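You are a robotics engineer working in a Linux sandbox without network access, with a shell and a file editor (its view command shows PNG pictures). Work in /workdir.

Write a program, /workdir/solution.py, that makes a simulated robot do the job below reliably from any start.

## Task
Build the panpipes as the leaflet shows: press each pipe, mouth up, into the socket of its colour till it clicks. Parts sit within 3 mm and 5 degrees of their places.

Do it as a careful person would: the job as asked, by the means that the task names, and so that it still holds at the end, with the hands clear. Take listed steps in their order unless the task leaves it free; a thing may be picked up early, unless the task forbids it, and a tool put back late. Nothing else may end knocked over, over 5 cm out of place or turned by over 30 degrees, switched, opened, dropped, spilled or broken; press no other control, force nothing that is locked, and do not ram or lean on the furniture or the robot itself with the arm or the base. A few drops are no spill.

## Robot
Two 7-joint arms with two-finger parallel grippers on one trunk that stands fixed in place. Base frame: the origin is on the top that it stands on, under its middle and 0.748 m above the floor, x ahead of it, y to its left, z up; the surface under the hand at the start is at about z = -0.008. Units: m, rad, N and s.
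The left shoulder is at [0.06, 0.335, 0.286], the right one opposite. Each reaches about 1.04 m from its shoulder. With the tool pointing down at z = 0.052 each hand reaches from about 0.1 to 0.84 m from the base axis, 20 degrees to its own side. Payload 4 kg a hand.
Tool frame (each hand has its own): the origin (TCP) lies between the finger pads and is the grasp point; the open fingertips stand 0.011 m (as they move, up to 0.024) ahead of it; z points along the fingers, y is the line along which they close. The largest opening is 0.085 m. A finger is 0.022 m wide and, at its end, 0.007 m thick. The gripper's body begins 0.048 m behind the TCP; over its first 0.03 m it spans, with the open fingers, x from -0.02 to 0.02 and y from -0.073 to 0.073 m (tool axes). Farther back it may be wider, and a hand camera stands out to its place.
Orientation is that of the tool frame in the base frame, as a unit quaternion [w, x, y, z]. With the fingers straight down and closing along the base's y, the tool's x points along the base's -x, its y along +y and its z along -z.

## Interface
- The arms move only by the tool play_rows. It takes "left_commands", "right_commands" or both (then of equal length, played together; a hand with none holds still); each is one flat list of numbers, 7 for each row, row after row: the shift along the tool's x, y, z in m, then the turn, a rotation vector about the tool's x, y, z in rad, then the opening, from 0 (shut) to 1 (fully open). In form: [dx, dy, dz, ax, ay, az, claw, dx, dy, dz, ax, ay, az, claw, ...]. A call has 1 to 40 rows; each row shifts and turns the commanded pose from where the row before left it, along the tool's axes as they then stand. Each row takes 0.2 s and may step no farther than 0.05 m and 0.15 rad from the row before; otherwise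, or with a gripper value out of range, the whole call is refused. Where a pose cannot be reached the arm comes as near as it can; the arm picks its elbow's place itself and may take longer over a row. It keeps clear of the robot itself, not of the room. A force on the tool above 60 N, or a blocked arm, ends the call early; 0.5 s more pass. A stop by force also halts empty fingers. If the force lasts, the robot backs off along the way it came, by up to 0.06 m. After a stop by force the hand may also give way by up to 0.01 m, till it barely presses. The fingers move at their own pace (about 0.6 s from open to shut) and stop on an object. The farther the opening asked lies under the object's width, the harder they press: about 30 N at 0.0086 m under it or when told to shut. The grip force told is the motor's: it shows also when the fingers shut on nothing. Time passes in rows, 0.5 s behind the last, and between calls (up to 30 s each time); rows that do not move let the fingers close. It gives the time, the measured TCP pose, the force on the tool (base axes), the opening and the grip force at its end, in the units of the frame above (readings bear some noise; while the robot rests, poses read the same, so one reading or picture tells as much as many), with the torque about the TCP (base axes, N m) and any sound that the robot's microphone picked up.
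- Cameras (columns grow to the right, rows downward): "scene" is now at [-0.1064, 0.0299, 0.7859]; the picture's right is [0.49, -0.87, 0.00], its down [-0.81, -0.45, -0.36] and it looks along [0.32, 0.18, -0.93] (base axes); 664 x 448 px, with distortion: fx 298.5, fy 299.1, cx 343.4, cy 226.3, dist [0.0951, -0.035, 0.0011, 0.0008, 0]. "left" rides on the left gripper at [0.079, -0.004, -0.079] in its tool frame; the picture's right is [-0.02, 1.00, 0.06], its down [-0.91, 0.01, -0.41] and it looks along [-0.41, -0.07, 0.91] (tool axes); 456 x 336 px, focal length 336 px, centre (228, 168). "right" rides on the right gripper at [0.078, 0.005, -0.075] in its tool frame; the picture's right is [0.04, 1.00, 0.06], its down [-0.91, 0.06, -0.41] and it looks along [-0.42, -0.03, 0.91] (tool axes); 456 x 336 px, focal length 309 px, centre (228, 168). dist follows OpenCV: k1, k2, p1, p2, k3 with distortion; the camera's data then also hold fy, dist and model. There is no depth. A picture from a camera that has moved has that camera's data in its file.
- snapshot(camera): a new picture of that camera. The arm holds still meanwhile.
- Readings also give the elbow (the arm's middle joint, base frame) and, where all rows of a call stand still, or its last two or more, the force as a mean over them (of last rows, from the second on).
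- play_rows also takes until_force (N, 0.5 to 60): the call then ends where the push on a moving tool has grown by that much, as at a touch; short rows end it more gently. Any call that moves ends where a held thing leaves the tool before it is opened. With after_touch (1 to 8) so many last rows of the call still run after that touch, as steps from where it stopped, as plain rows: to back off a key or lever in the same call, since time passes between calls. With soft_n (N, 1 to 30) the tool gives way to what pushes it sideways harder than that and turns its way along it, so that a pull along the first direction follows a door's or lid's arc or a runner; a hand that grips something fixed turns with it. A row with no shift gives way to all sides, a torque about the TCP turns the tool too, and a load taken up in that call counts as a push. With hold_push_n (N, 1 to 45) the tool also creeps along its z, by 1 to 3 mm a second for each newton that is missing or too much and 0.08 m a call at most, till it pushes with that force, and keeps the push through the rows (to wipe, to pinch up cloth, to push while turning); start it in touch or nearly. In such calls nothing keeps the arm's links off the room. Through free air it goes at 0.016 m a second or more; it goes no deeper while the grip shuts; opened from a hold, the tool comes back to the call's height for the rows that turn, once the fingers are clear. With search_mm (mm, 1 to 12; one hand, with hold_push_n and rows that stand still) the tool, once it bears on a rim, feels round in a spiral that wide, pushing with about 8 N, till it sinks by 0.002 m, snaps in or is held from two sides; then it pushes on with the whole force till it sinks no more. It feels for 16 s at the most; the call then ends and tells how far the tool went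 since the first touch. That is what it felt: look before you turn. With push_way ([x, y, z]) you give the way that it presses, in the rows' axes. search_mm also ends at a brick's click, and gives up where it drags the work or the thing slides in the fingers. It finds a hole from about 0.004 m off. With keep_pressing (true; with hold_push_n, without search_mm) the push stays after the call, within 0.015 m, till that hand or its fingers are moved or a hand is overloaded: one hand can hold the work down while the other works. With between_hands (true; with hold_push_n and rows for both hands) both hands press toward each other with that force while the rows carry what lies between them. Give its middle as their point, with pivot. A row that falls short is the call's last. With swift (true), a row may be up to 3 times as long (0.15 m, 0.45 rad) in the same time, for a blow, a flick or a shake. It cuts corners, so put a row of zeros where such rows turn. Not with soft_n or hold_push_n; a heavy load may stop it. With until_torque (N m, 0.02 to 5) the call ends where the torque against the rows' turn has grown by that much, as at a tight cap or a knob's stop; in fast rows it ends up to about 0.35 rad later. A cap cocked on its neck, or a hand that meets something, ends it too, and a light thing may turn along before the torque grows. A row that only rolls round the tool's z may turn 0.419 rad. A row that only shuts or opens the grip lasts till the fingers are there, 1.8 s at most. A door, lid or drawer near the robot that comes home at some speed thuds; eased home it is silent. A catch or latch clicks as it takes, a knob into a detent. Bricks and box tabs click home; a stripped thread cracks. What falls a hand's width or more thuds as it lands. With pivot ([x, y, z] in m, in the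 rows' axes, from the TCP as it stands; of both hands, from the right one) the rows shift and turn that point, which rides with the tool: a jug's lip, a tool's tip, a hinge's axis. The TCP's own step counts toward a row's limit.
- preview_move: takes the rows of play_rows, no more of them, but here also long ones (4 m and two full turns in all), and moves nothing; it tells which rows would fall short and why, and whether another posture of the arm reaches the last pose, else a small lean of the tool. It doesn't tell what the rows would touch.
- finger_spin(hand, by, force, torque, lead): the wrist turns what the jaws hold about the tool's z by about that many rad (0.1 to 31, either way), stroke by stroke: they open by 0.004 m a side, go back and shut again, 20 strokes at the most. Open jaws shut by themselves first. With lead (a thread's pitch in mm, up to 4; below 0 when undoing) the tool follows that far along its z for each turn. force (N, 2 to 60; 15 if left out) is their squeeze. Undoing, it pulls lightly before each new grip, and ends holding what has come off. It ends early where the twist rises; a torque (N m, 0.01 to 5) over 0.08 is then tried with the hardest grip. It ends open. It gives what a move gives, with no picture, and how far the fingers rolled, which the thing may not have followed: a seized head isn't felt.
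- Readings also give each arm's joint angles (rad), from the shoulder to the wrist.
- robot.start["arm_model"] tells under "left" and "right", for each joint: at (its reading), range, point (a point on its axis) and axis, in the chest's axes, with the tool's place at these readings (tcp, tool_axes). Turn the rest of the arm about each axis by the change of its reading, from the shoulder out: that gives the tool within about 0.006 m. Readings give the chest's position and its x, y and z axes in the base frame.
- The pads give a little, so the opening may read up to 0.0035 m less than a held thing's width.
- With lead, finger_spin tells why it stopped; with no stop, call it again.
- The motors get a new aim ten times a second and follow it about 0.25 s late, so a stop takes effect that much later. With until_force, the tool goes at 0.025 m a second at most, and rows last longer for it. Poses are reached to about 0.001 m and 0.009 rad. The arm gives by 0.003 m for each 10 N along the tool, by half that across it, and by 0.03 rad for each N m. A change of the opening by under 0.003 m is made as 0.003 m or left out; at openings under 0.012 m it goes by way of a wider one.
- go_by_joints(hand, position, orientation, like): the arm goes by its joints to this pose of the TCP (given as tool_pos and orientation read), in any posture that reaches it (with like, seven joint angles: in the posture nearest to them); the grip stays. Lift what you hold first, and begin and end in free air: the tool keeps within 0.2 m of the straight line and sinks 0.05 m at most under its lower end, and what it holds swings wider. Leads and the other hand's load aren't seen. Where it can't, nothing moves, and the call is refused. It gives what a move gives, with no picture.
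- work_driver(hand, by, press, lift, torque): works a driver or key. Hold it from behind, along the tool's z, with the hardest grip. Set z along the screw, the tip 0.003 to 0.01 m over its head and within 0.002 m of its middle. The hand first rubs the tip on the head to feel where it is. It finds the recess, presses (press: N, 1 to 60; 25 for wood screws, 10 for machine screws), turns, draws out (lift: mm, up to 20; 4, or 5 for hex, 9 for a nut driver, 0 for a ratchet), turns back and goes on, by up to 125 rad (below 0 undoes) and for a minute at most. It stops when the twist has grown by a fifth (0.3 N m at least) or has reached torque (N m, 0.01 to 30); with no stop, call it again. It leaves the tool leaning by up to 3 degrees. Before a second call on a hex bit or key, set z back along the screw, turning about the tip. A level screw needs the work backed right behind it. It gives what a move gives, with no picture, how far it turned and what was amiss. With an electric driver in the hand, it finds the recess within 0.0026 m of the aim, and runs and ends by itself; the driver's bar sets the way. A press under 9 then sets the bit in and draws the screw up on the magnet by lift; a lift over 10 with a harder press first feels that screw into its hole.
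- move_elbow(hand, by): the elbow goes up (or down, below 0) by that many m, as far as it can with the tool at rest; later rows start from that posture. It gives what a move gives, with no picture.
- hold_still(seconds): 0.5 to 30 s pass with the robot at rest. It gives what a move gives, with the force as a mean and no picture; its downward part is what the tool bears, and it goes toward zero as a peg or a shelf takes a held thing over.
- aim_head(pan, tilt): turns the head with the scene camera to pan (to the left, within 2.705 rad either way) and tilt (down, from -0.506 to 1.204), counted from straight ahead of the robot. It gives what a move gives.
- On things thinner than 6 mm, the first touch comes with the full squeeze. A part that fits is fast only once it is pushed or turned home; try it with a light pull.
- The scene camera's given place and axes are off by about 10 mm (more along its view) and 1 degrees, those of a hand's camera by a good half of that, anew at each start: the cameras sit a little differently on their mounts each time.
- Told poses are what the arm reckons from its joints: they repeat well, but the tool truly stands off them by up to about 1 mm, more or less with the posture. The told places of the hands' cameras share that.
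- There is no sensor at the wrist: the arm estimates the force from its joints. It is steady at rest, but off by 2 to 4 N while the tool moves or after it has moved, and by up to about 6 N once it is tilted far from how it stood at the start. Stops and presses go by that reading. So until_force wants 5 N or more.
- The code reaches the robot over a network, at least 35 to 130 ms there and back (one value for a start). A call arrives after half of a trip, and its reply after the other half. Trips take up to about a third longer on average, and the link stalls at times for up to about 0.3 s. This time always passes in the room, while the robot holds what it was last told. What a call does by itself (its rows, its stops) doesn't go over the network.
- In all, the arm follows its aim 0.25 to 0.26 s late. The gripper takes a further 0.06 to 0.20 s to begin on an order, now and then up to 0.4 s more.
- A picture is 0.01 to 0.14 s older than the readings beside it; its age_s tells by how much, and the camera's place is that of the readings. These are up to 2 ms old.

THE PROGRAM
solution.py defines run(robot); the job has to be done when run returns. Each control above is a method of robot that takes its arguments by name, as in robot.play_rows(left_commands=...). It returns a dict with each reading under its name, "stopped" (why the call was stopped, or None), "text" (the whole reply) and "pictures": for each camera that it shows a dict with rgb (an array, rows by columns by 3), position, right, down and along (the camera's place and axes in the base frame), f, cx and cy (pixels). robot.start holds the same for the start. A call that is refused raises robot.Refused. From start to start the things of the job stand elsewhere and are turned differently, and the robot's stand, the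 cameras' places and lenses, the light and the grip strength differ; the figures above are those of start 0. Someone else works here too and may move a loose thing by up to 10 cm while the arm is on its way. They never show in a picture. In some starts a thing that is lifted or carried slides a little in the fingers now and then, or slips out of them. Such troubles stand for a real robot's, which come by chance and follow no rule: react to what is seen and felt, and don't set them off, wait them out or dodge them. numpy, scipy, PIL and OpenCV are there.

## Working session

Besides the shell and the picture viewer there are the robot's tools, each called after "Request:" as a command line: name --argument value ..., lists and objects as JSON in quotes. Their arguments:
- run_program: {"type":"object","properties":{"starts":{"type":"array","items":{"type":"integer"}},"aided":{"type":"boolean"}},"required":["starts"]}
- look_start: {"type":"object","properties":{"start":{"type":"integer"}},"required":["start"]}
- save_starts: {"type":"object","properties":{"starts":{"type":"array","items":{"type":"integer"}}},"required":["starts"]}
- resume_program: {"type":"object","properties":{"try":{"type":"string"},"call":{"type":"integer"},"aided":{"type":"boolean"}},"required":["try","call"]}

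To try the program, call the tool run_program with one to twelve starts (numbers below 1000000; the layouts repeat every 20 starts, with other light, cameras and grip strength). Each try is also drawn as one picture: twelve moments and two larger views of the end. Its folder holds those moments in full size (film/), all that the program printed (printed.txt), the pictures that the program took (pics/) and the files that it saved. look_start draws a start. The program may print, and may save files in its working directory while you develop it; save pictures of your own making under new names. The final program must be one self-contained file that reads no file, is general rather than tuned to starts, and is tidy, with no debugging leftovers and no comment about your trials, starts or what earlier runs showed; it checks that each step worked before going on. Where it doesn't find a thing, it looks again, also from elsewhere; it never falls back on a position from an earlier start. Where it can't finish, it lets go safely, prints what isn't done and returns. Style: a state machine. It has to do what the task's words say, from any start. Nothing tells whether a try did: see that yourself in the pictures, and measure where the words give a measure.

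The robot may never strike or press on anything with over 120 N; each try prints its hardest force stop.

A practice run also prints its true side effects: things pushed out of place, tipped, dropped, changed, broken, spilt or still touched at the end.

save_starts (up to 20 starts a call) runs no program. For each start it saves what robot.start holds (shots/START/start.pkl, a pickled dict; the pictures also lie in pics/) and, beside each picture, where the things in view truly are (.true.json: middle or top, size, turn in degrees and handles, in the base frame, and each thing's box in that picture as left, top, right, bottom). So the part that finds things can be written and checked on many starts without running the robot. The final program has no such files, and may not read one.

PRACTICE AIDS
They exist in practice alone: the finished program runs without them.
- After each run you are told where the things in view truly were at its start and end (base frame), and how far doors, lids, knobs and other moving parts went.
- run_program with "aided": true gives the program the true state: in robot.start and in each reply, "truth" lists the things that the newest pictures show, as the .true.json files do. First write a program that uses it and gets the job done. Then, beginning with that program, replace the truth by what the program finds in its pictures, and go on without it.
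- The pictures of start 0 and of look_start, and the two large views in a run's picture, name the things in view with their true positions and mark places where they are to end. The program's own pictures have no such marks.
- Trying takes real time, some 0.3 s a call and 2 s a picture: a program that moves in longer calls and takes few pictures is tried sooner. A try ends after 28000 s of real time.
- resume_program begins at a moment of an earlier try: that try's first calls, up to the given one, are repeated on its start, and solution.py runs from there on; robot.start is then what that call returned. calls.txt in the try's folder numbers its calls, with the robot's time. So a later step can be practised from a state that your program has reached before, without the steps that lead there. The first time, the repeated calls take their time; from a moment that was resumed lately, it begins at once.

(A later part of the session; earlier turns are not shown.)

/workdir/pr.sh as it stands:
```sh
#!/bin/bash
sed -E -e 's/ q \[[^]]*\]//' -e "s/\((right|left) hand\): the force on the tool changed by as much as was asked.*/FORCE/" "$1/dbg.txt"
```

Request:
run_program --starts '[2,3,4,5,6,7,8,9,10,11,12,13]' --aided true

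```text
start 2: the program ran to its end; ended at 149 s after 125 calls; force stops 0; side effects: none; picture: runs/011_start2/film.png
truly, at the start (base frame, m): red banded pipe middle [0.388, 0.181, 0.092], turned -99.0 degrees; orange banded pipe middle [0.222, -0.219, 0.083], turned -99.0 degrees; yellow banded pipe middle [0.273, -0.227, 0.075], turned -99.0 degrees; green banded pipe middle [0.337, 0.188, 0.071], turned -99.0 degrees; teal banded pipe middle [0.286, 0.196, 0.065], turned -99.0 degrees; blue banded pipe middle [0.236, 0.204, 0.059], turned -99.0 degrees; purple banded pipe middle [0.172, -0.211, 0.054], turned -99.0 degrees; spray bottle middle [0.583, 0.256, 0.129], turned 12.0 degrees; leaflet middle [0.523, -0.134, 0.132], turned -90.0 degrees; panpipe shoe middle [0.212, -0.005, 0.065], turned -99.0 degrees
truly, at the end (base frame, m): red banded pipe middle [0.388, 0.181, 0.092], turned -99.0 degrees; orange banded pipe middle [0.222, -0.219, 0.083], turned -99.0 degrees; yellow banded pipe middle [0.273, -0.227, 0.075], turned -99.0 degrees; green banded pipe middle [0.337, 0.188, 0.071], turned -99.0 degrees; teal banded pipe middle [0.286, 0.196, 0.065], turned -99.0 degrees; blue banded pipe middle [0.236, 0.204, 0.059], turned -99.0 degrees; purple banded pipe middle [0.202, -0.07, 0.145], turned -148.0 degrees; spray bottle middle [0.583, 0.256, 0.129], turned 12.0 degrees; leaflet middle [0.523, -0.134, 0.132], turned -90.0 degrees
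release: the purple pipe did not click
Not pressed home: purple, blue, teal, green, yellow, orange, red
elbows 0.381 -0.38 calls 125

start 3: the program ran to its end; ended at 459 s after 394 calls; force stops 0; side effects: none; picture: runs/011_start3/film.png
truly, at the start (base frame, m): red banded pipe middle [0.264, -0.258, 0.098], turned -103.0 degrees; orange banded pipe middle [0.21, -0.245, 0.088], turned -103.0 degrees; yellow banded pipe middle [0.356, 0.152, 0.08], turned -103.0 degrees; green banded pipe middle [0.41, 0.14, 0.076], turned -103.0 degrees; teal banded pipe middle [0.248, 0.177, 0.069], turned -103.0 degrees; blue banded pipe middle [0.302, 0.165, 0.062], turned -103.0 degrees; purple banded pipe middle [0.156, -0.233, 0.057], turned -103.0 degrees; leaflet middle [0.486, -0.192, 0.132], turned -88.0 degrees; spray bottle middle [0.624, 0.22, 0.127], turned -10.0 degrees; panpipe shoe middle [0.215, -0.031, 0.068], turned -103.0 degrees
truly, at the end (base frame, m): red banded pipe middle [0.23, 0.036, 0.113], turned -126.0 degrees; orange banded pipe middle [0.225, 0.011, 0.122], turned 134.0 degrees; yellow banded pipe middle [0.219, -0.013, 0.131], turned -156.0 degrees; green banded pipe middle [0.214, -0.036, 0.135], turned -56.0 degrees; teal banded pipe middle [0.209, -0.058, 0.142], turned -165.0 degrees; blue banded pipe middle [0.204, -0.079, 0.148], turned -156.0 degrees; purple banded pipe middle [0.199, -0.1, 0.154], turned -146.0 degrees; leaflet middle [0.486, -0.192, 0.132], turned -88.0 degrees
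looking again
All pipes have clicked home.
elbows 0.406 -0.411 calls 394

start 4: the program ran to its end; ended at 233 s after 181 calls; force stops 0; side effects: none; picture: runs/011_start4/film.png
truly, at the start (base frame, m): red banded pipe middle [0.333, 0.238, 0.095], turned -78.0 degrees; orange banded pipe middle [0.368, -0.184, 0.086], turned -78.0 degrees; yellow banded pipe middle [0.316, -0.195, 0.077], turned -78.0 degrees; green banded pipe middle [0.281, 0.227, 0.074], turned -78.0 degrees; teal banded pipe middle [0.178, 0.205, 0.067], turned -78.0 degrees; blue banded pipe middle [0.229, 0.216, 0.061], turned -78.0 degrees; purple banded pipe middle [0.264, -0.205, 0.055], turned -78.0 degrees; leaflet middle [0.526, 0.197, 0.122], turned -86.0 degrees; panpipe shoe middle [0.231, 0.002, 0.067], turned -78.0 degrees
truly, at the end (base frame, m): red banded pipe middle [0.333, 0.238, 0.095], turned -78.0 degrees; orange banded pipe middle [0.368, -0.184, 0.086], turned -78.0 degrees; yellow banded pipe middle [0.316, -0.195, 0.077], turned -78.0 degrees; green banded pipe middle [0.248, 0.076, 0.07], turned -115.0 degrees; teal banded pipe middle [0.236, -0.024, 0.137], turned 54.0 degrees; blue banded pipe middle [0.24, -0.044, 0.143], turned 45.0 degrees; purple banded pipe middle [0.244, -0.064, 0.148], turned 160.0 degrees; spray bottle middle [0.226, -0.517, 0.129], turned -42.0 degrees; leaflet middle [0.526, 0.197, 0.122], turned -86.0 degrees
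unconfirmed purple
carry: the left hand did not arrive (stopped in row 12 (left hand): the held thing left the tool; the commanded pose is now the measured one)
Not pressed home: green, yellow, orange, red
elbows 0.426 -0.3791 calls 181

start 5: the program ran to its end; ended at 232 s after 179 calls; force stops 0; side effects: none; picture: runs/011_start5/film.png
truly, at the start (base frame, m): red banded pipe middle [0.314, 0.236, 0.1], turned -80.0 degrees; orange banded pipe middle [0.283, -0.196, 0.09], turned -80.0 degrees; yellow banded pipe middle [0.335, -0.187, 0.082], turned -80.0 degrees; green banded pipe middle [0.157, 0.208, 0.079], turned -80.0 degrees; teal banded pipe middle [0.262, 0.227, 0.072], turned -80.0 degrees; blue banded pipe middle [0.209, 0.217, 0.066], turned -80.0 degrees; purple banded pipe middle [0.231, -0.205, 0.06], turned -80.0 degrees; panpipe shoe middle [0.204, 0.003, 0.072], turned -80.0 degrees; leaflet middle [0.529, 0.013, 0.124], turned -86.0 degrees
truly, at the end (base frame, m): red banded pipe middle [0.314, 0.236, 0.1], turned -80.0 degrees; orange banded pipe middle [0.283, -0.196, 0.09], turned -80.0 degrees; yellow banded pipe middle [0.335, -0.187, 0.082], turned -80.0 degrees; green banded pipe middle [0.157, 0.208, 0.079], turned -80.0 degrees; teal banded pipe middle [0.209, -0.023, 0.142], turned -160.0 degrees; blue banded pipe middle [0.212, -0.043, 0.148], turned 40.0 degrees; purple banded pipe middle [0.216, -0.063, 0.153], turned -130.0 degrees
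unconfirmed blue
unconfirmed teal
unconfirmed green
grasp: the right hand did not arrive (None)
Not pressed home: green, yellow, orange, red
elbows 0.3728 -0.375 calls 179

start 6: the program ran to its end; ended at 127 s after 111 calls; force stops 0; side effects: none; picture: runs/011_start6/film.png
truly, at the start (base frame, m): red banded pipe middle [0.399, 0.2, 0.097], turned -98.0 degrees; orange banded pipe middle [0.349, 0.207, 0.088], turned -98.0 degrees; yellow banded pipe middle [0.289, -0.209, 0.08], turned -98.0 degrees; green banded pipe middle [0.238, -0.201, 0.077], turned -98.0 degrees; teal banded pipe middle [0.188, -0.194, 0.07], turned -98.0 degrees; blue banded pipe middle [0.298, 0.214, 0.064], turned -98.0 degrees; purple banded pipe middle [0.248, 0.222, 0.059], turned -98.0 degrees; leaflet middle [0.451, -0.134, 0.123], turned -89.0 degrees; panpipe shoe middle [0.225, 0.013, 0.07], turned -98.0 degrees; trumpet mute middle [0.326, 0.436, 0.075], turned -169.0 degrees
truly, at the end (base frame, m): red banded pipe middle [0.399, 0.2, 0.097], turned -98.0 degrees; orange banded pipe middle [0.349, 0.207, 0.088], turned -98.0 degrees; yellow banded pipe middle [0.289, -0.209, 0.08], turned -98.0 degrees; green banded pipe middle [0.238, -0.201, 0.077], turned -98.0 degrees; teal banded pipe middle [0.188, -0.194, 0.07], turned -98.0 degrees; blue banded pipe middle [0.298, 0.214, 0.064], turned -98.0 degrees; purple banded pipe middle [0.247, 0.222, 0.059], turned -97.0 degrees; trumpet mute middle [0.326, 0.436, 0.075], turned -169.0 degrees; leaflet middle [0.451, -0.134, 0.123], turned -89.0 degrees
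unconfirmed purple
carry: the right hand did not arrive (stopped in row 5 (right hand): the held thing left the tool; the commanded pose is now the measured one)
Not pressed home: purple, blue, teal, green, yellow, orange, red
elbows 0.3859 -0.391 calls 111

start 7: the program ran to its end; ended at 346 s after 316 calls; force stops 0; side effects: none; picture: runs/011_start7/film.png
truly, at the start (base frame, m): red banded pipe middle [0.376, 0.279, 0.1], turned -88.0 degrees; orange banded pipe middle [0.288, -0.145, 0.091], turned -88.0 degrees; yellow banded pipe middle [0.341, -0.143, 0.083], turned -88.0 degrees; green banded pipe middle [0.27, 0.275, 0.079], turned -88.0 degrees; teal banded pipe middle [0.216, 0.273, 0.072], turned -88.0 degrees; blue banded pipe middle [0.323, 0.277, 0.066], turned -88.0 degrees; purple banded pipe middle [0.234, -0.147, 0.061], turned -88.0 degrees; leaflet middle [0.536, -0.023, 0.141], turned -72.0 degrees; panpipe shoe middle [0.236, 0.063, 0.072], turned -88.0 degrees
truly, at the end (base frame, m): red banded pipe middle [0.376, 0.279, 0.1], turned -88.0 degrees; orange banded pipe middle [0.288, -0.145, 0.091], turned -88.0 degrees; yellow banded pipe middle [0.341, -0.143, 0.083], turned -88.0 degrees; green banded pipe middle [0.27, 0.275, 0.079], turned -88.0 degrees; teal banded pipe middle [0.238, 0.036, 0.144], turned 35.0 degrees; blue banded pipe middle [0.238, 0.015, 0.149], turned -144.0 degrees; purple banded pipe middle [0.239, -0.005, 0.154], turned -125.0 degrees; chalk box middle [0.417, -0.445, 0.056], turned 178.0 degrees
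looking again
release: the teal pipe did not click
Not pressed home: teal, green, yellow, orange, red
elbows 0.3939 -0.4041 calls 316

start 8: the program ran to its end; ended at 458 s after 412 calls; force stops 0; side effects: none; picture: runs/011_start8/film.png
truly, at the start (base frame, m): red banded pipe middle [0.407, 0.263, 0.085], turned -95.0 degrees; orange banded pipe middle [0.27, -0.146, 0.076], turned -95.0 degrees; yellow banded pipe middle [0.319, -0.151, 0.069], turned -95.0 degrees; green banded pipe middle [0.359, 0.267, 0.065], turned -95.0 degrees; teal banded pipe middle [0.261, 0.276, 0.059], turned -95.0 degrees; blue banded pipe middle [0.31, 0.272, 0.054], turned -95.0 degrees; purple banded pipe middle [0.222, -0.142, 0.049], turned -95.0 degrees; panpipe shoe middle [0.247, 0.067, 0.059], turned -95.0 degrees; leaflet middle [0.572, -0.087, 0.122], turned -87.0 degrees; handbell middle [0.54, 0.379, 0.058], turned -3.0 degrees
truly, at the end (base frame, m): red banded pipe middle [0.407, 0.263, 0.085], turned -95.0 degrees; orange banded pipe middle [0.25, 0.104, 0.108], turned -51.0 degrees; yellow banded pipe middle [0.248, 0.083, 0.114], turned -151.0 degrees; green banded pipe middle [0.246, 0.062, 0.118], turned -171.0 degrees; teal banded pipe middle [0.245, 0.042, 0.124], turned -150.0 degrees; blue banded pipe middle [0.243, 0.022, 0.13], turned -150.0 degrees; purple banded pipe middle [0.241, 0.004, 0.135], turned -140.0 degrees; handbell middle [0.54, 0.379, 0.058], turned -3.0 degrees
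looking again
release: the orange pipe did not click
Not pressed home: orange, red
elbows 0.3739 -0.4151 calls 412

start 9: the program ran to its end; ended at 170 s after 130 calls; force stops 0; side effects: none; picture: runs/011_start9/film.png
truly, at the start (base frame, m): red banded pipe middle [0.316, 0.265, 0.084], turned -77.0 degrees; orange banded pipe middle [0.31, -0.166, 0.075], turned -77.0 degrees; yellow banded pipe middle [0.268, 0.255, 0.068], turned -77.0 degrees; green banded pipe middle [0.22, 0.244, 0.064], turned -77.0 degrees; teal banded pipe middle [0.173, 0.233, 0.058], turned -77.0 degrees; blue banded pipe middle [0.358, -0.156, 0.052], turned -77.0 degrees; purple banded pipe middle [0.262, -0.177, 0.047], turned -77.0 degrees; leaflet middle [0.514, 0.115, 0.129], turned -77.0 degrees; panpipe shoe middle [0.223, 0.029, 0.058], turned -77.0 degrees
truly, at the end (base frame, m): red banded pipe middle [0.316, 0.265, 0.084], turned -77.0 degrees; orange banded pipe middle [0.31, -0.166, 0.075], turned -77.0 degrees; yellow banded pipe middle [0.268, 0.255, 0.068], turned -77.0 degrees; green banded pipe middle [0.22, 0.244, 0.064], turned -77.0 degrees; teal banded pipe middle [0.173, 0.233, 0.058], turned -77.0 degrees; blue banded pipe middle [0.358, -0.156, 0.052], turned -77.0 degrees; purple banded pipe middle [0.236, -0.032, 0.135], turned 160.0 degrees
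release: the purple pipe did not click
Not pressed home: purple, blue, teal, green, yellow, orange, red
elbows 0.3831 -0.4001 calls 130

start 10: the program ran to its end; ended at 162 s after 134 calls; force stops 0; side effects: none; picture: runs/011_start10/film.png
truly, at the start (base frame, m): red banded pipe middle [0.246, -0.256, 0.093], turned -98.0 degrees; orange banded pipe middle [0.412, 0.144, 0.084], turned -98.0 degrees; yellow banded pipe middle [0.298, -0.264, 0.076], turned -98.0 degrees; green banded pipe middle [0.256, 0.167, 0.072], turned -98.0 degrees; teal banded pipe middle [0.36, 0.151, 0.065], turned -98.0 degrees; blue banded pipe middle [0.308, 0.159, 0.059], turned -98.0 degrees; purple banded pipe middle [0.195, -0.249, 0.054], turned -98.0 degrees; leaflet middle [0.492, -0.18, 0.123], turned -82.0 degrees; panpipe shoe middle [0.235, -0.042, 0.065], turned -98.0 degrees
truly, at the end (base frame, m): red banded pipe middle [0.246, -0.256, 0.093], turned -98.0 degrees; orange banded pipe middle [0.412, 0.144, 0.084], turned -98.0 degrees; yellow banded pipe middle [0.298, -0.264, 0.076], turned -98.0 degrees; green banded pipe middle [0.256, 0.167, 0.072], turned -98.0 degrees; teal banded pipe middle [0.36, 0.151, 0.065], turned -98.0 degrees; blue banded pipe middle [0.308, 0.159, 0.059], turned -98.0 degrees; purple banded pipe middle [0.225, -0.108, 0.147], turned -135.0 degrees; leaflet middle [0.492, -0.18, 0.123], turned -82.0 degrees
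release: the purple pipe did not click
Not pressed home: purple, blue, teal, green, yellow, orange, red
elbows 0.404 -0.3709 calls 134

start 11: the program ran to its end; ended at 182 s after 159 calls; force stops 0; side effects: none; picture: runs/011_start11/film.png
truly, at the start (base frame, m): red banded pipe middle [0.362, 0.276, 0.088], turned -86.0 degrees; orange banded pipe middle [0.292, -0.15, 0.08], turned -86.0 degrees; yellow banded pipe middle [0.341, -0.146, 0.072], turned -86.0 degrees; green banded pipe middle [0.313, 0.273, 0.069], turned -86.0 degrees; teal banded pipe middle [0.215, 0.266, 0.063], turned -86.0 degrees; blue banded pipe middle [0.264, 0.269, 0.057], turned -86.0 degrees; purple banded pipe middle [0.243, -0.153, 0.052], turned -86.0 degrees; storage tub middle [0.387, 0.538, 0.095], turned -62.0 degrees; panpipe shoe middle [0.234, 0.057, 0.062], turned -86.0 degrees; leaflet middle [0.563, 0.134, 0.118], turned -90.0 degrees
truly, at the end (base frame, m): red banded pipe middle [0.362, 0.276, 0.088], turned -86.0 degrees; orange banded pipe middle [0.292, -0.15, 0.08], turned -86.0 degrees; yellow banded pipe middle [0.341, -0.146, 0.072], turned -86.0 degrees; green banded pipe middle [0.313, 0.273, 0.069], turned -86.0 degrees; teal banded pipe middle [0.215, 0.266, 0.063], turned -86.0 degrees; blue banded pipe middle [0.237, 0.013, 0.133], turned 168.0 degrees; purple banded pipe middle [0.239, -0.006, 0.138], turned -122.0 degrees; storage tub middle [0.387, 0.538, 0.095], turned -62.0 degrees
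unconfirmed blue
release: the right hand did not arrive (None)
Not pressed home: teal, green, yellow, orange, red
elbows 0.3733 -0.4111 calls 159

start 12: the program ran to its end; ended at 163 s after 130 calls; force stops 0; side effects: none; picture: runs/011_start12/film.png
truly, at the start (base frame, m): red banded pipe middle [0.289, 0.189, 0.101], turned -93.0 degrees; orange banded pipe middle [0.159, -0.225, 0.091], turned -93.0 degrees; yellow banded pipe middle [0.213, -0.228, 0.083], turned -93.0 degrees; green banded pipe middle [0.235, 0.192, 0.079], turned -93.0 degrees; teal banded pipe middle [0.126, 0.197, 0.072], turned -93.0 degrees; blue banded pipe middle [0.18, 0.195, 0.066], turned -93.0 degrees; purple banded pipe middle [0.105, -0.222, 0.06], turned -93.0 degrees; leaflet middle [0.477, -0.069, 0.128], turned -100.0 degrees; washing-up liquid middle [0.439, 0.354, 0.11], turned 2.0 degrees; panpipe shoe middle [0.127, -0.013, 0.072], turned -93.0 degrees
truly, at the end (base frame, m): red banded pipe middle [0.289, 0.189, 0.101], turned -93.0 degrees; orange banded pipe middle [0.159, -0.225, 0.091], turned -93.0 degrees; yellow banded pipe middle [0.213, -0.228, 0.083], turned -93.0 degrees; green banded pipe middle [0.235, 0.192, 0.079], turned -93.0 degrees; teal banded pipe middle [0.126, 0.197, 0.072], turned -93.0 degrees; blue banded pipe middle [0.249, 0.105, 0.006], turned 40.0 degrees; purple banded pipe middle [0.123, -0.083, 0.156], turned -106.0 degrees; washing-up liquid middle [0.439, 0.354, 0.11], turned 2.0 degrees
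unconfirmed purple
carry: the right hand did not arrive (stopped in row 13 (right hand): the held thing left the tool; the commanded pose is now the measured one)
Not pressed home: blue, teal, green, yellow, orange, red
elbows 0.377 -0.4062 calls 130

start 13: the program ran to its end; ended at 318 s after 283 calls; force stops 0; side effects: none; picture: runs/011_start13/film.png
truly, at the start (base frame, m): red banded pipe middle [0.304, -0.071, 0.093], turned -83.0 degrees; orange banded pipe middle [0.254, -0.077, 0.085], turned -83.0 degrees; yellow banded pipe middle [0.304, 0.352, 0.077], turned -83.0 degrees; green banded pipe middle [0.255, 0.346, 0.074], turned -83.0 degrees; teal banded pipe middle [0.156, 0.334, 0.067], turned -83.0 degrees; blue banded pipe middle [0.205, 0.34, 0.062], turned -83.0 degrees; purple banded pipe middle [0.205, -0.083, 0.057], turned -83.0 degrees; leaflet middle [0.502, 0.157, 0.14], turned -86.0 degrees; panpipe shoe middle [0.186, 0.126, 0.067], turned -83.0 degrees
truly, at the end (base frame, m): red banded pipe middle [0.304, -0.071, 0.093], turned -83.0 degrees; orange banded pipe middle [0.254, -0.077, 0.085], turned -83.0 degrees; yellow banded pipe middle [0.304, 0.352, 0.077], turned -83.0 degrees; green banded pipe middle [0.255, 0.346, 0.074], turned -83.0 degrees; teal banded pipe middle [0.156, 0.334, 0.067], turned -83.0 degrees; blue banded pipe middle [0.192, 0.081, 0.14], turned -14.0 degrees; purple banded pipe middle [0.194, 0.063, 0.144], turned -125.0 degrees; leaflet middle [0.502, 0.157, 0.14], turned -86.0 degrees
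looking again
release: the blue pipe did not click
Not pressed home: blue, teal, green, yellow, orange, red
elbows 0.5059 -0.3752 calls 283
```

```bash
cd /workdir && for s in 2 9 10; do echo START $s; ./pr.sh runs/011_start$s | sed -n '/== grasp purple/,/== finish/p' | grep -v snap\ | sed -E 's/ el [-0-9.]+//' | cut -c1-170; done
```

```text
START 2
== grasp purple
 # 108 124.0 play l [0.1708, -0.2098, 0.1344] F [0.7, -1.5, 1.7] T [0.3, 0.09, 0.08] w 0.0292 0.0  
 # 109 128.3 play l [0.1705, -0.2096, 0.0958] F [0.6, 0.6, 2.3] T [0.04, 0.22, 0.19] w 0.0292 0.0 {'until_force': 8} 
 # 110 129.7 play l [0.1707, -0.2094, 0.0967] F [0.9, 0.5, 1.6] T [0.0, 0.22, 0.16] w 0.0151 65.8  
TRUTH grasp purple [0.172, -0.211, 0.054] tilt 0 [0.006, 0.102] in hand [-3.3 -0.  42.6] believed [-3.3  0.  43.1] len 95.6/96.0 home [ 0.2021 -0.0698  0.1916]
== carry purple
 # 112 131.3 play l [0.1711, -0.2091, 0.147] F [-1.1, -2.4, -0.6] T [0.37, -0.32, 0.08] w 0.0151 65.6  
 # 114 134.7 play l [0.2014, -0.0664, 0.2281] F [-0.3, 0.6, 4.3] T [0.07, -0.15, -0.01] w 0.0151 66.0  
TRUTH carry purple [0.201, -0.069, 0.185] tilt 0 [0.137, 0.233] in hand [-3.  -0.1 43.1] believed [-3.3  0.  43.1] len 95.6/96.0 home [ 0.2021 -0.0698  0.1916]
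== insert purple
 # 116 135.8 play l [0.2034, -0.068, 0.2135] F [0.8, 0.9, -0.2] T [0.0, -0.04, 0.02] w 0.0151 65.7  
 # 117 136.5 play l [0.2026, -0.0664, 0.2134] F [2.8, 1.2, -0.1] T [-0.07, 0.36, -0.06] w 0.0151 66.3  
 # 118 137.3 play l [0.2023, -0.0674, 0.2131] F [3.2, 1.7, -1.0] T [-0.16, 0.42, -0.04] w 0.0151 65.2  
 # 119 140.2 play l [0.2025, -0.0666, 0.195] F [-1.2, 1.3, 1.2] T [-0.12, -0.3, 0.11] w 0.0151 65.9 {'until_force': 6.0} ["stopped in row 12 FORCE
== press purple
 # 120 141.2 play l [0.2026, -0.0672, 0.1898] F [-1.0, 1.5, 3.5] T [-0.13, -0.27, 0.18] w 0.0151 66.0  
 # 121 142.0 play l [0.2026, -0.0672, 0.1901] F [-1.0, 1.5, 3.5] T [-0.14, -0.29, 0.18] w 0.0151 66.0  
== release purple
 # 122 143.2 play l [0.2026, -0.067, 0.1889] F [-1.1, 0.7, 3.0] T [-0.05, -0.32, 0.2] w 0.0265 0.0  
 # 123 144.7 play l [0.2024, -0.0665, 0.2494] F [-1.2, 0.0, -0.9] T [0.03, -0.11, 0.1] w 0.0265 0.2  
== finish purple
START 9
== grasp purple
 # 107 135.2 play l [0.2624, -0.1765, 0.1245] F [-0.1, -1.6, 0.9] T [0.15, -0.09, -0.12] w 0.0287 0.1  
 # 108 139.9 play l [0.2624, -0.1762, 0.0862] F [0.3, -0.7, -0.9] T [0.26, -0.02, -0.14] w 0.0287 0.1 {'until_force': 8} 
 # 109 141.1 play l [0.2625, -0.1763, 0.0863] F [0.2, -0.8, -0.6] T [0.26, -0.05, -0.14] w 0.0147 65.7  
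TRUTH grasp purple [0.262, -0.177, 0.047] tilt 0 [0.001, 0.093] in hand [-0.8  0.1 39.3] believed [-0.3  0.  39.1] len 91.2/91.0 home [ 0.2364 -0.0318  0.1791]
== carry purple
 # 111 143.0 play l [0.2622, -0.1766, 0.1367] F [0.5, -0.8, -1.7] T [0.23, 0.05, -0.03] w 0.0147 66.0  
 # 113 148.4 play l [0.236, -0.0323, 0.2145] F [0.6, -0.7, -0.6] T [0.31, 0.1, -0.24] w 0.0147 65.7  
TRUTH carry purple [0.236, -0.033, 0.175] tilt 0 [0.129, 0.221] in hand [ 0.8  0.3 39.5] believed [-0.3  0.  39.1] len 91.2/91.0 home [ 0.2364 -0.0318  0.1791]
== insert purple
 # 115 149.7 play l [0.2361, -0.032, 0.1974] F [0.2, -0.8, -0.3] T [0.29, 0.12, -0.21] w 0.0147 65.4  
 # 116 150.5 play l [0.2362, -0.0316, 0.1989] F [0.5, -0.6, -0.9] T [0.28, 0.04, -0.28] w 0.0147 65.6  
 # 117 151.4 play l [0.2365, -0.0328, 0.1977] F [0.5, -0.8, -0.5] T [0.32, 0.07, -0.2] w 0.0147 65.8  
 # 118 155.1 play l [0.237, -0.0321, 0.1736] F [0.8, -0.1, 1.0] T [0.16, 0.03, -0.19] w 0.0143 65.6 {'until_force': 6.0} ["stopped in row 15 FORCE
== press purple
 # 119 156.2 play l [0.2372, -0.0324, 0.1734] F [0.5, 1.9, 11.6] T [0.37, 0.1, -0.2] w 0.0143 66.0  
 # 120 157.1 play l [0.2371, -0.0333, 0.1732] F [0.5, 2.9, 15.9] T [0.36, 0.18, -0.21] w 0.0143 65.1  
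 # 121 158.0 play l [0.2372, -0.0335, 0.1732] F [0.1, 3.9, 18.2] T [0.38, 0.19, -0.22] w 0.0143 65.7  
 # 122 158.8 play l [0.2373, -0.0339, 0.173] F [1.2, 4.0, 22.5] T [0.31, 0.23, -0.17] w 0.0143 65.9  
 # 123 159.7 play l [0.2373, -0.0342, 0.172] F [1.4, 3.1, 24.4] T [0.4, 0.33, -0.15] w 0.0143 65.1  
 # 124 160.5 play l [0.2375, -0.0345, 0.1701] F [0.9, 2.2, 24.9] T [0.28, 0.21, -0.01] w 0.0143 65.7  
 # 125 161.4 play l [0.2374, -0.0346, 0.1686] F [1.2, 2.7, 25.0] T [0.18, 0.27, 0.07] w 0.0143 66.3  
 # 126 162.6 play l [0.2369, -0.0333, 0.1684] F [1.4, -2.3, 0.2] T [0.11, 0.19, -0.18] w 0.0143 65.8  
== release purple
 # 127 163.7 play l [0.2367, -0.0328, 0.1684] F [1.0, -1.4, -0.5] T [0.15, 0.2, -0.18] w 0.0269 0.0  
 # 128 165.2 play l [0.2371, -0.0328, 0.2289] F [-0.9, -0.2, -1.9] T [0.26, -0.18, -0.27] w 0.0269 0.0  
== finish purple
START 10
== grasp purple
 # 107 128.2 play l [0.1922, -0.2421, 0.1355] F [-0.3, -0.9, 0.7] T [0.1, 0.15, 0.18] w 0.0295 0.0  
 # 108 132.5 play l [0.1929, -0.2428, 0.099] F [-1.6, -0.9, -2.1] T [0.13, -0.21, 0.33] w 0.0295 0.1 {'until_force': 8} 
 # 109 133.7 play l [0.1928, -0.2429, 0.099] F [-1.8, -0.9, -2.1] T [0.13, -0.19, 0.32] w 0.0155 94.5  
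TRUTH grasp purple [0.196, -0.248, 0.054] tilt 1 [0.005, 0.103] in hand [-11.7  -0.4  43.9] believed [-12.3   0.   44.7] len 96.8/97.0 home [ 0.2253 -0.1083  0.1928]
== carry purple
 # 111 135.3 play l [0.1929, -0.2428, 0.1488] F [-0.7, -1.1, -0.3] T [0.19, 0.04, 0.34] w 0.0155 94.4  
 # 113 138.3 play l [0.2267, -0.1023, 0.2322] F [-2.4, 0.0, 0.2] T [0.25, -0.17, 0.22] w 0.0155 94.9  
TRUTH carry purple [0.226, -0.108, 0.187] tilt 1 [0.139, 0.236] in hand [-12.   -0.3  44. ] believed [-12.3   0.   44.7] len 96.8/97.0 home [ 0.2253 -0.1083  0.1928]
== insert purple
 # 115 139.3 play l [0.2268, -0.1025, 0.2171] F [-0.1, -0.1, 1.7] T [0.22, 0.13, 0.2] w 0.0155 94.8  
 # 116 140.1 play l [0.2269, -0.1025, 0.2175] F [0.0, -0.2, 1.7] T [0.19, 0.07, 0.23] w 0.0155 94.9  
 # 117 140.8 play l [0.2258, -0.1023, 0.2177] F [0.1, 0.4, 1.6] T [0.08, 0.03, 0.23] w 0.0155 94.9  
 # 118 144.7 play l [0.2255, -0.104, 0.1916] F [-0.9, 1.3, 0.1] T [-0.16, 0.02, 0.33] w 0.0155 94.5 {'until_force': 6.0} ["stopped in row 16 FORCE
== press purple
 # 119 145.6 play l [0.2255, -0.1043, 0.1915] F [-2.2, 4.7, 9.8] T [0.08, -0.01, 0.24] w 0.0155 94.5  
 # 120 146.4 play l [0.2255, -0.1044, 0.1914] F [-2.6, 6.0, 14.4] T [0.18, 0.02, 0.23] w 0.0155 94.5  
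 # 121 147.2 play l [0.2255, -0.1044, 0.1914] F [-2.9, 7.4, 18.8] T [0.22, 0.04, 0.23] w 0.0155 95.0  
 # 122 147.9 play l [0.2257, -0.1046, 0.1913] F [-3.3, 8.8, 21.6] T [0.36, 0.09, 0.19] w 0.0155 94.4  
 # 123 148.7 play l [0.2257, -0.1047, 0.1913] F [-3.6, 10.4, 26.1] T [0.45, 0.12, 0.2] w 0.0155 94.9  
 # 124 149.4 play l [0.2257, -0.1049, 0.1912] F [-3.9, 11.7, 30.5] T [0.54, 0.15, 0.19] w 0.0155 94.8  
 # 125 150.2 play l [0.2252, -0.1053, 0.1916] F [-3.2, 12.5, 34.2] T [0.61, 0.1, 0.2] w 0.0155 94.7  
 # 126 150.9 play l [0.2253, -0.1058, 0.1915] F [-4.3, 13.8, 37.2] T [0.54, 0.16, 0.21] w 0.0155 94.5  
 # 127 151.7 play l [0.2254, -0.1062, 0.1912] F [-4.7, 15.8, 41.9] T [0.51, 0.18, 0.2] w 0.0155 94.4  
 # 128 152.5 play l [0.2253, -0.1062, 0.1912] F [-5.0, 17.4, 46.1] T [0.52, 0.21, 0.23] w 0.0155 94.5  
 # 129 153.2 play l [0.2251, -0.1063, 0.1912] F [-4.3, 21.3, 51.0] T [0.51, 0.17, 0.27] w 0.0155 94.7  
 # 130 154.8 play l [0.2254, -0.1044, 0.1917] F [-2.0, -1.7, 1.3] T [-0.01, -0.27, 0.19] w 0.0155 94.9  
== release purple
 # 131 155.7 play l [0.2255, -0.1036, 0.1918] F [-2.9, -0.3, -1.2] T [-0.07, -0.51, 0.26] w 0.0275 0.1  
 # 132 157.1 play l [0.2261, -0.1029, 0.2518] F [0.0, -0.5, -0.2] T [0.02, 0.25, 0.08] w 0.0275 0.1  
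== finish purple
```

```bash
cd /workdir && for sc in 7:teal 8:orange 13:blue; do s=${sc%:*}; c=${sc#*:}; echo START $s; ./pr.sh runs/011_start$s | sed -n "/TRUTH grasp $c/,/== finish/p" | grep -v snap\ | sed -E 's/ el [-0-9.]+//' | cut -c1-150; done
```

```text
START 7
TRUTH grasp teal [0.217, 0.273, 0.072] tilt 1 [0.011, 0.134] in hand [ 0.1 -0.2 55.3] believed [-0.8  0.  55. ] len 122.5/123.0 home [0.2369 0.0367 0.
== carry teal
 # 294 317.8 play r [0.2169, 0.2731, 0.1775] F [-0.5, 0.0, -0.2] T [-0.04, -0.02, -0.2] w 0.0172 24.4  
 # 296 323.9 play r [0.236, 0.0367, 0.2397] F [0.5, 1.0, 0.5] T [-0.18, 0.06, 0.02] w 0.0172 23.7  
TRUTH carry teal [0.237, 0.036, 0.184] tilt 0 [0.123, 0.246] in hand [-0.7  1.  55.7] believed [-0.8  0.  55. ] len 122.5/123.0 home [0.2369 0.0367 0.
== insert teal
 # 298 324.9 play r [0.2375, 0.0382, 0.2249] F [-0.9, -0.7, -0.7] T [0.07, -0.1, 0.0] w 0.0172 24.1  
 # 299 328.5 play r [0.2372, 0.0375, 0.1991] F [0.5, 0.6, 1.1] T [-0.22, 0.08, 0.06] w 0.0172 23.7 {'until_force': 6.0} ["stopped in row 15 FORCE
== press teal
 # 300 329.5 play r [0.2371, 0.0379, 0.199] F [-0.1, -1.4, 10.8] T [-0.35, 0.18, -0.01] w 0.0172 24.5  
 # 301 330.3 play r [0.2372, 0.0383, 0.1988] F [-0.8, -2.2, 15.2] T [-0.51, 0.29, -0.07] w 0.0172 24.4  
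 # 302 331.1 play r [0.237, 0.0385, 0.1988] F [-0.6, -2.6, 17.9] T [-0.52, 0.08, -0.07] w 0.0172 23.7  
 # 303 331.9 play r [0.2369, 0.0387, 0.1987] F [-1.0, -3.5, 24.2] T [-0.43, 0.09, -0.01] w 0.0172 24.4  
 # 304 332.6 play r [0.2371, 0.0387, 0.1987] F [-2.0, -4.0, 26.4] T [-0.44, 0.16, -0.01] w 0.0172 24.0  
 # 305 333.4 play r [0.237, 0.039, 0.1986] F [-2.2, -5.4, 30.9] T [-0.42, 0.18, -0.05] w 0.0172 23.6  
 # 306 334.2 play r [0.2369, 0.0392, 0.1985] F [-2.0, -6.1, 35.2] T [-0.41, 0.17, -0.03] w 0.0172 23.6  
 # 307 335.0 play r [0.2371, 0.0393, 0.1985] F [-3.1, -7.8, 39.7] T [-0.44, 0.24, -0.02] w 0.0172 24.1  
 # 308 335.8 play r [0.2372, 0.0393, 0.1983] F [-2.8, -7.1, 42.5] T [-0.35, 0.05, -0.03] w 0.0172 23.9  
 # 309 336.6 play r [0.2373, 0.0394, 0.1974] F [-2.4, -8.1, 44.6] T [-0.1, 0.24, -0.04] w 0.0175 24.0  
 # 310 337.4 play r [0.2372, 0.0399, 0.1955] F [-3.3, -7.7, 46.6] T [-0.22, 0.01, -0.19] w 0.0175 23.9  
 # 311 338.1 play r [0.2372, 0.0403, 0.1934] F [-2.6, -9.2, 46.2] T [-0.04, 0.15, -0.06] w 0.0175 23.5  
 # 312 339.7 play r [0.2372, 0.039, 0.1939] F [0.0, 1.2, 3.7] T [0.15, 0.3, 0.01] w 0.0172 23.4  
== release teal
 # 313 340.7 play r [0.2372, 0.0376, 0.1925] F [0.6, 0.0, 0.4] T [-0.11, 0.14, -0.03] w 0.029 0.0  
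 # 314 342.1 play r [0.2378, 0.0381, 0.2538] F [0.9, -0.1, 0.2] T [0.02, 0.06, -0.09] w 0.029 0.1  
== finish teal
START 8
TRUTH grasp orange [0.271, -0.147, 0.076] tilt 0 [0.003, 0.15] in hand [ 0.8  0.7 67.1] believed [ 0.7  0.  66.6] len 146.7/147.0 home [0.2496 0.1046 
== carry orange
 # 387 428.2 play r [0.2697, -0.1475, 0.1935] F [-1.1, -0.4, -1.4] T [-0.02, -0.19, -0.11] w 0.0185 96.6  
 # 389 432.1 play r [0.2507, 0.104, 0.2134] F [-1.7, -0.1, 0.0] T [0.0, -0.08, 0.01] w 0.0185 96.7  
TRUTH carry orange [0.251, 0.104, 0.146] tilt 0 [0.072, 0.22] in hand [-0.2  0.5 67.4] believed [ 0.7  0.  66.6] len 146.7/147.0 home [0.2496 0.1046 0
== insert orange
 # 391 433.1 play r [0.2501, 0.103, 0.1982] F [-1.9, -1.3, -1.0] T [0.01, -0.24, 0.23] w 0.0185 96.7  
 # 392 433.9 play r [0.2497, 0.1038, 0.1993] F [-1.5, -1.2, -1.4] T [0.09, -0.15, 0.19] w 0.0185 96.6  
 # 393 437.6 play r [0.2502, 0.1036, 0.1746] F [-0.5, -1.7, -0.7] T [0.23, -0.17, 0.18] w 0.0185 96.3 {'until_force': 6.0} ["stopped in row 15 FORCE
== press orange
 # 394 438.6 play r [0.2504, 0.1044, 0.1744] F [-1.4, -3.6, 8.1] T [0.06, -0.11, 0.18] w 0.0185 96.4  
 # 395 439.4 play r [0.2505, 0.1046, 0.1744] F [-1.9, -4.4, 11.7] T [-0.07, -0.11, 0.18] w 0.0185 96.7  
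 # 396 440.2 play r [0.2504, 0.1046, 0.1743] F [-1.7, -4.8, 15.7] T [-0.2, 0.0, 0.2] w 0.0185 96.5  
 # 397 440.9 play r [0.2502, 0.1044, 0.1743] F [-1.4, -4.6, 17.3] T [-0.16, -0.05, 0.19] w 0.0185 96.9  
 # 398 441.7 play r [0.2505, 0.1047, 0.1743] F [-1.9, -5.3, 22.9] T [-0.22, 0.08, 0.2] w 0.0185 96.7  
 # 399 442.5 play r [0.2504, 0.1052, 0.1743] F [-1.8, -5.3, 24.3] T [-0.21, 0.07, 0.2] w 0.0185 96.7  
 # 400 443.3 play r [0.2505, 0.1067, 0.1741] F [-2.8, -5.0, 28.5] T [-0.18, 0.02, 0.19] w 0.0185 96.4  
 # 401 444.1 play r [0.2507, 0.1068, 0.174] F [-3.4, -5.6, 30.6] T [-0.16, 0.05, 0.2] w 0.0185 96.4  
 # 402 444.9 play r [0.2508, 0.1068, 0.174] F [-3.9, -6.7, 34.2] T [-0.15, 0.08, 0.21] w 0.0185 96.6  
 # 403 445.7 play r [0.2507, 0.1067, 0.1739] F [-3.3, -7.3, 37.5] T [-0.1, 0.06, 0.17] w 0.0185 96.3  
 # 404 446.5 play r [0.2509, 0.1067, 0.1739] F [-4.5, -8.8, 41.3] T [-0.09, 0.11, 0.2] w 0.0185 96.6  
 # 405 447.3 play r [0.2509, 0.1069, 0.1737] F [-3.8, -9.5, 44.1] T [0.03, 0.15, 0.18] w 0.0185 96.7  
 # 406 448.1 play r [0.2509, 0.1073, 0.1714] F [-3.8, -9.1, 44.8] T [0.01, 0.18, 0.2] w 0.0185 96.7  
 # 407 448.8 play r [0.2508, 0.1076, 0.1697] F [-4.1, -9.2, 45.9] T [-0.08, 0.26, 0.17] w 0.0185 96.4  
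 # 408 450.6 play r [0.2506, 0.1064, 0.1701] F [-0.2, 2.6, 0.1] T [0.32, -0.07, 0.04] w 0.0185 96.6  
== release orange
 # 409 451.8 play r [0.2501, 0.1032, 0.1691] F [-0.8, 0.1, -0.9] T [-0.11, -0.15, 0.15] w 0.0299 0.0  
 # 410 453.2 play r [0.2501, 0.1037, 0.2298] F [-0.7, -0.5, -1.2] T [-0.04, -0.13, 0.11] w 0.0299 0.1  
== finish orange
START 13
TRUTH grasp blue [0.205, 0.34, 0.062] tilt 0 [0.011, 0.113] in hand [-5.   1.  47.6] believed [-5.1  0.  46.8] len 102.5/103.0 home [0.1912 0.0827 0.1
== carry blue
 # 262 292.2 play r [0.2038, 0.3396, 0.1594] F [-0.2, -0.7, 0.3] T [0.13, 0.06, -0.14] w 0.0156 38.6  
 # 264 296.7 play r [0.1914, 0.0822, 0.2271] F [-1.1, -0.1, 0.7] T [0.07, -0.11, 0.0] w 0.0156 38.8  
TRUTH carry blue [0.192, 0.083, 0.179] tilt 0 [0.128, 0.231] in hand [-5.5  0.7 47.8] believed [-5.1  0.  46.8] len 102.5/103.0 home [0.1912 0.0827 0.
== insert blue
 # 266 297.9 play r [0.1916, 0.0813, 0.2116] F [-1.1, -0.9, 1.1] T [0.16, -0.04, 0.0] w 0.0156 38.7  
 # 267 298.7 play r [0.1914, 0.0825, 0.2122] F [-1.4, -1.3, 1.2] T [0.13, -0.17, 0.06] w 0.0156 38.8  
 # 268 299.5 play r [0.1913, 0.0812, 0.2122] F [-1.4, -0.3, 0.9] T [0.04, -0.09, 0.05] w 0.0156 38.7  
 # 269 302.9 play r [0.1913, 0.0809, 0.1876] F [-0.3, -0.6, 1.5] T [0.19, 0.16, 0.09] w 0.0156 38.7 {'until_force': 6.0} ["stopped in row 14 FORCE
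== press blue
 # 270 303.9 play r [0.1914, 0.0818, 0.1875] F [-0.9, -2.8, 11.7] T [0.0, 0.15, 0.07] w 0.0156 38.7  
 # 271 304.8 play r [0.1915, 0.0823, 0.1874] F [-1.2, -3.6, 15.5] T [-0.04, 0.16, 0.07] w 0.0156 38.9  
 # 272 305.6 play r [0.1916, 0.0828, 0.1873] F [-1.7, -3.3, 19.1] T [-0.04, 0.2, 0.07] w 0.0156 39.0  
 # 273 306.4 play r [0.1913, 0.0832, 0.1872] F [-0.9, -3.6, 20.6] T [-0.01, 0.16, 0.05] w 0.0156 38.6  
 # 274 307.2 play r [0.1915, 0.0832, 0.1872] F [-2.2, -6.3, 25.4] T [0.01, 0.23, 0.07] w 0.0156 38.6  
 # 275 308.1 play r [0.1915, 0.0833, 0.1859] F [-1.5, -7.1, 27.6] T [0.06, 0.21, 0.07] w 0.0156 38.7  
 # 276 308.9 play r [0.1916, 0.0838, 0.1841] F [-2.6, -7.5, 28.2] T [0.04, 0.24, 0.09] w 0.0156 39.1  
 # 277 309.7 play r [0.1913, 0.0843, 0.1827] F [-1.6, -7.9, 29.6] T [0.1, 0.2, 0.11] w 0.0156 38.8  
 # 278 310.5 play r [0.1913, 0.0846, 0.1805] F [-1.4, -6.1, 30.0] T [-0.01, 0.26, 0.08] w 0.0156 39.6  
 # 279 311.7 play r [0.1913, 0.0823, 0.181] F [-0.2, 1.7, 3.0] T [0.23, 0.15, -0.03] w 0.0156 38.7  
== release blue
 # 280 312.9 play r [0.1915, 0.0809, 0.1799] F [-0.4, -0.3, 1.0] T [-0.03, 0.15, 0.02] w 0.028 0.0  
 # 281 314.3 play r [0.1914, 0.0803, 0.2405] F [-0.3, 1.0, -2.4] T [-0.08, 0.05, -0.09] w 0.028 0.1  
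== finish blue
```

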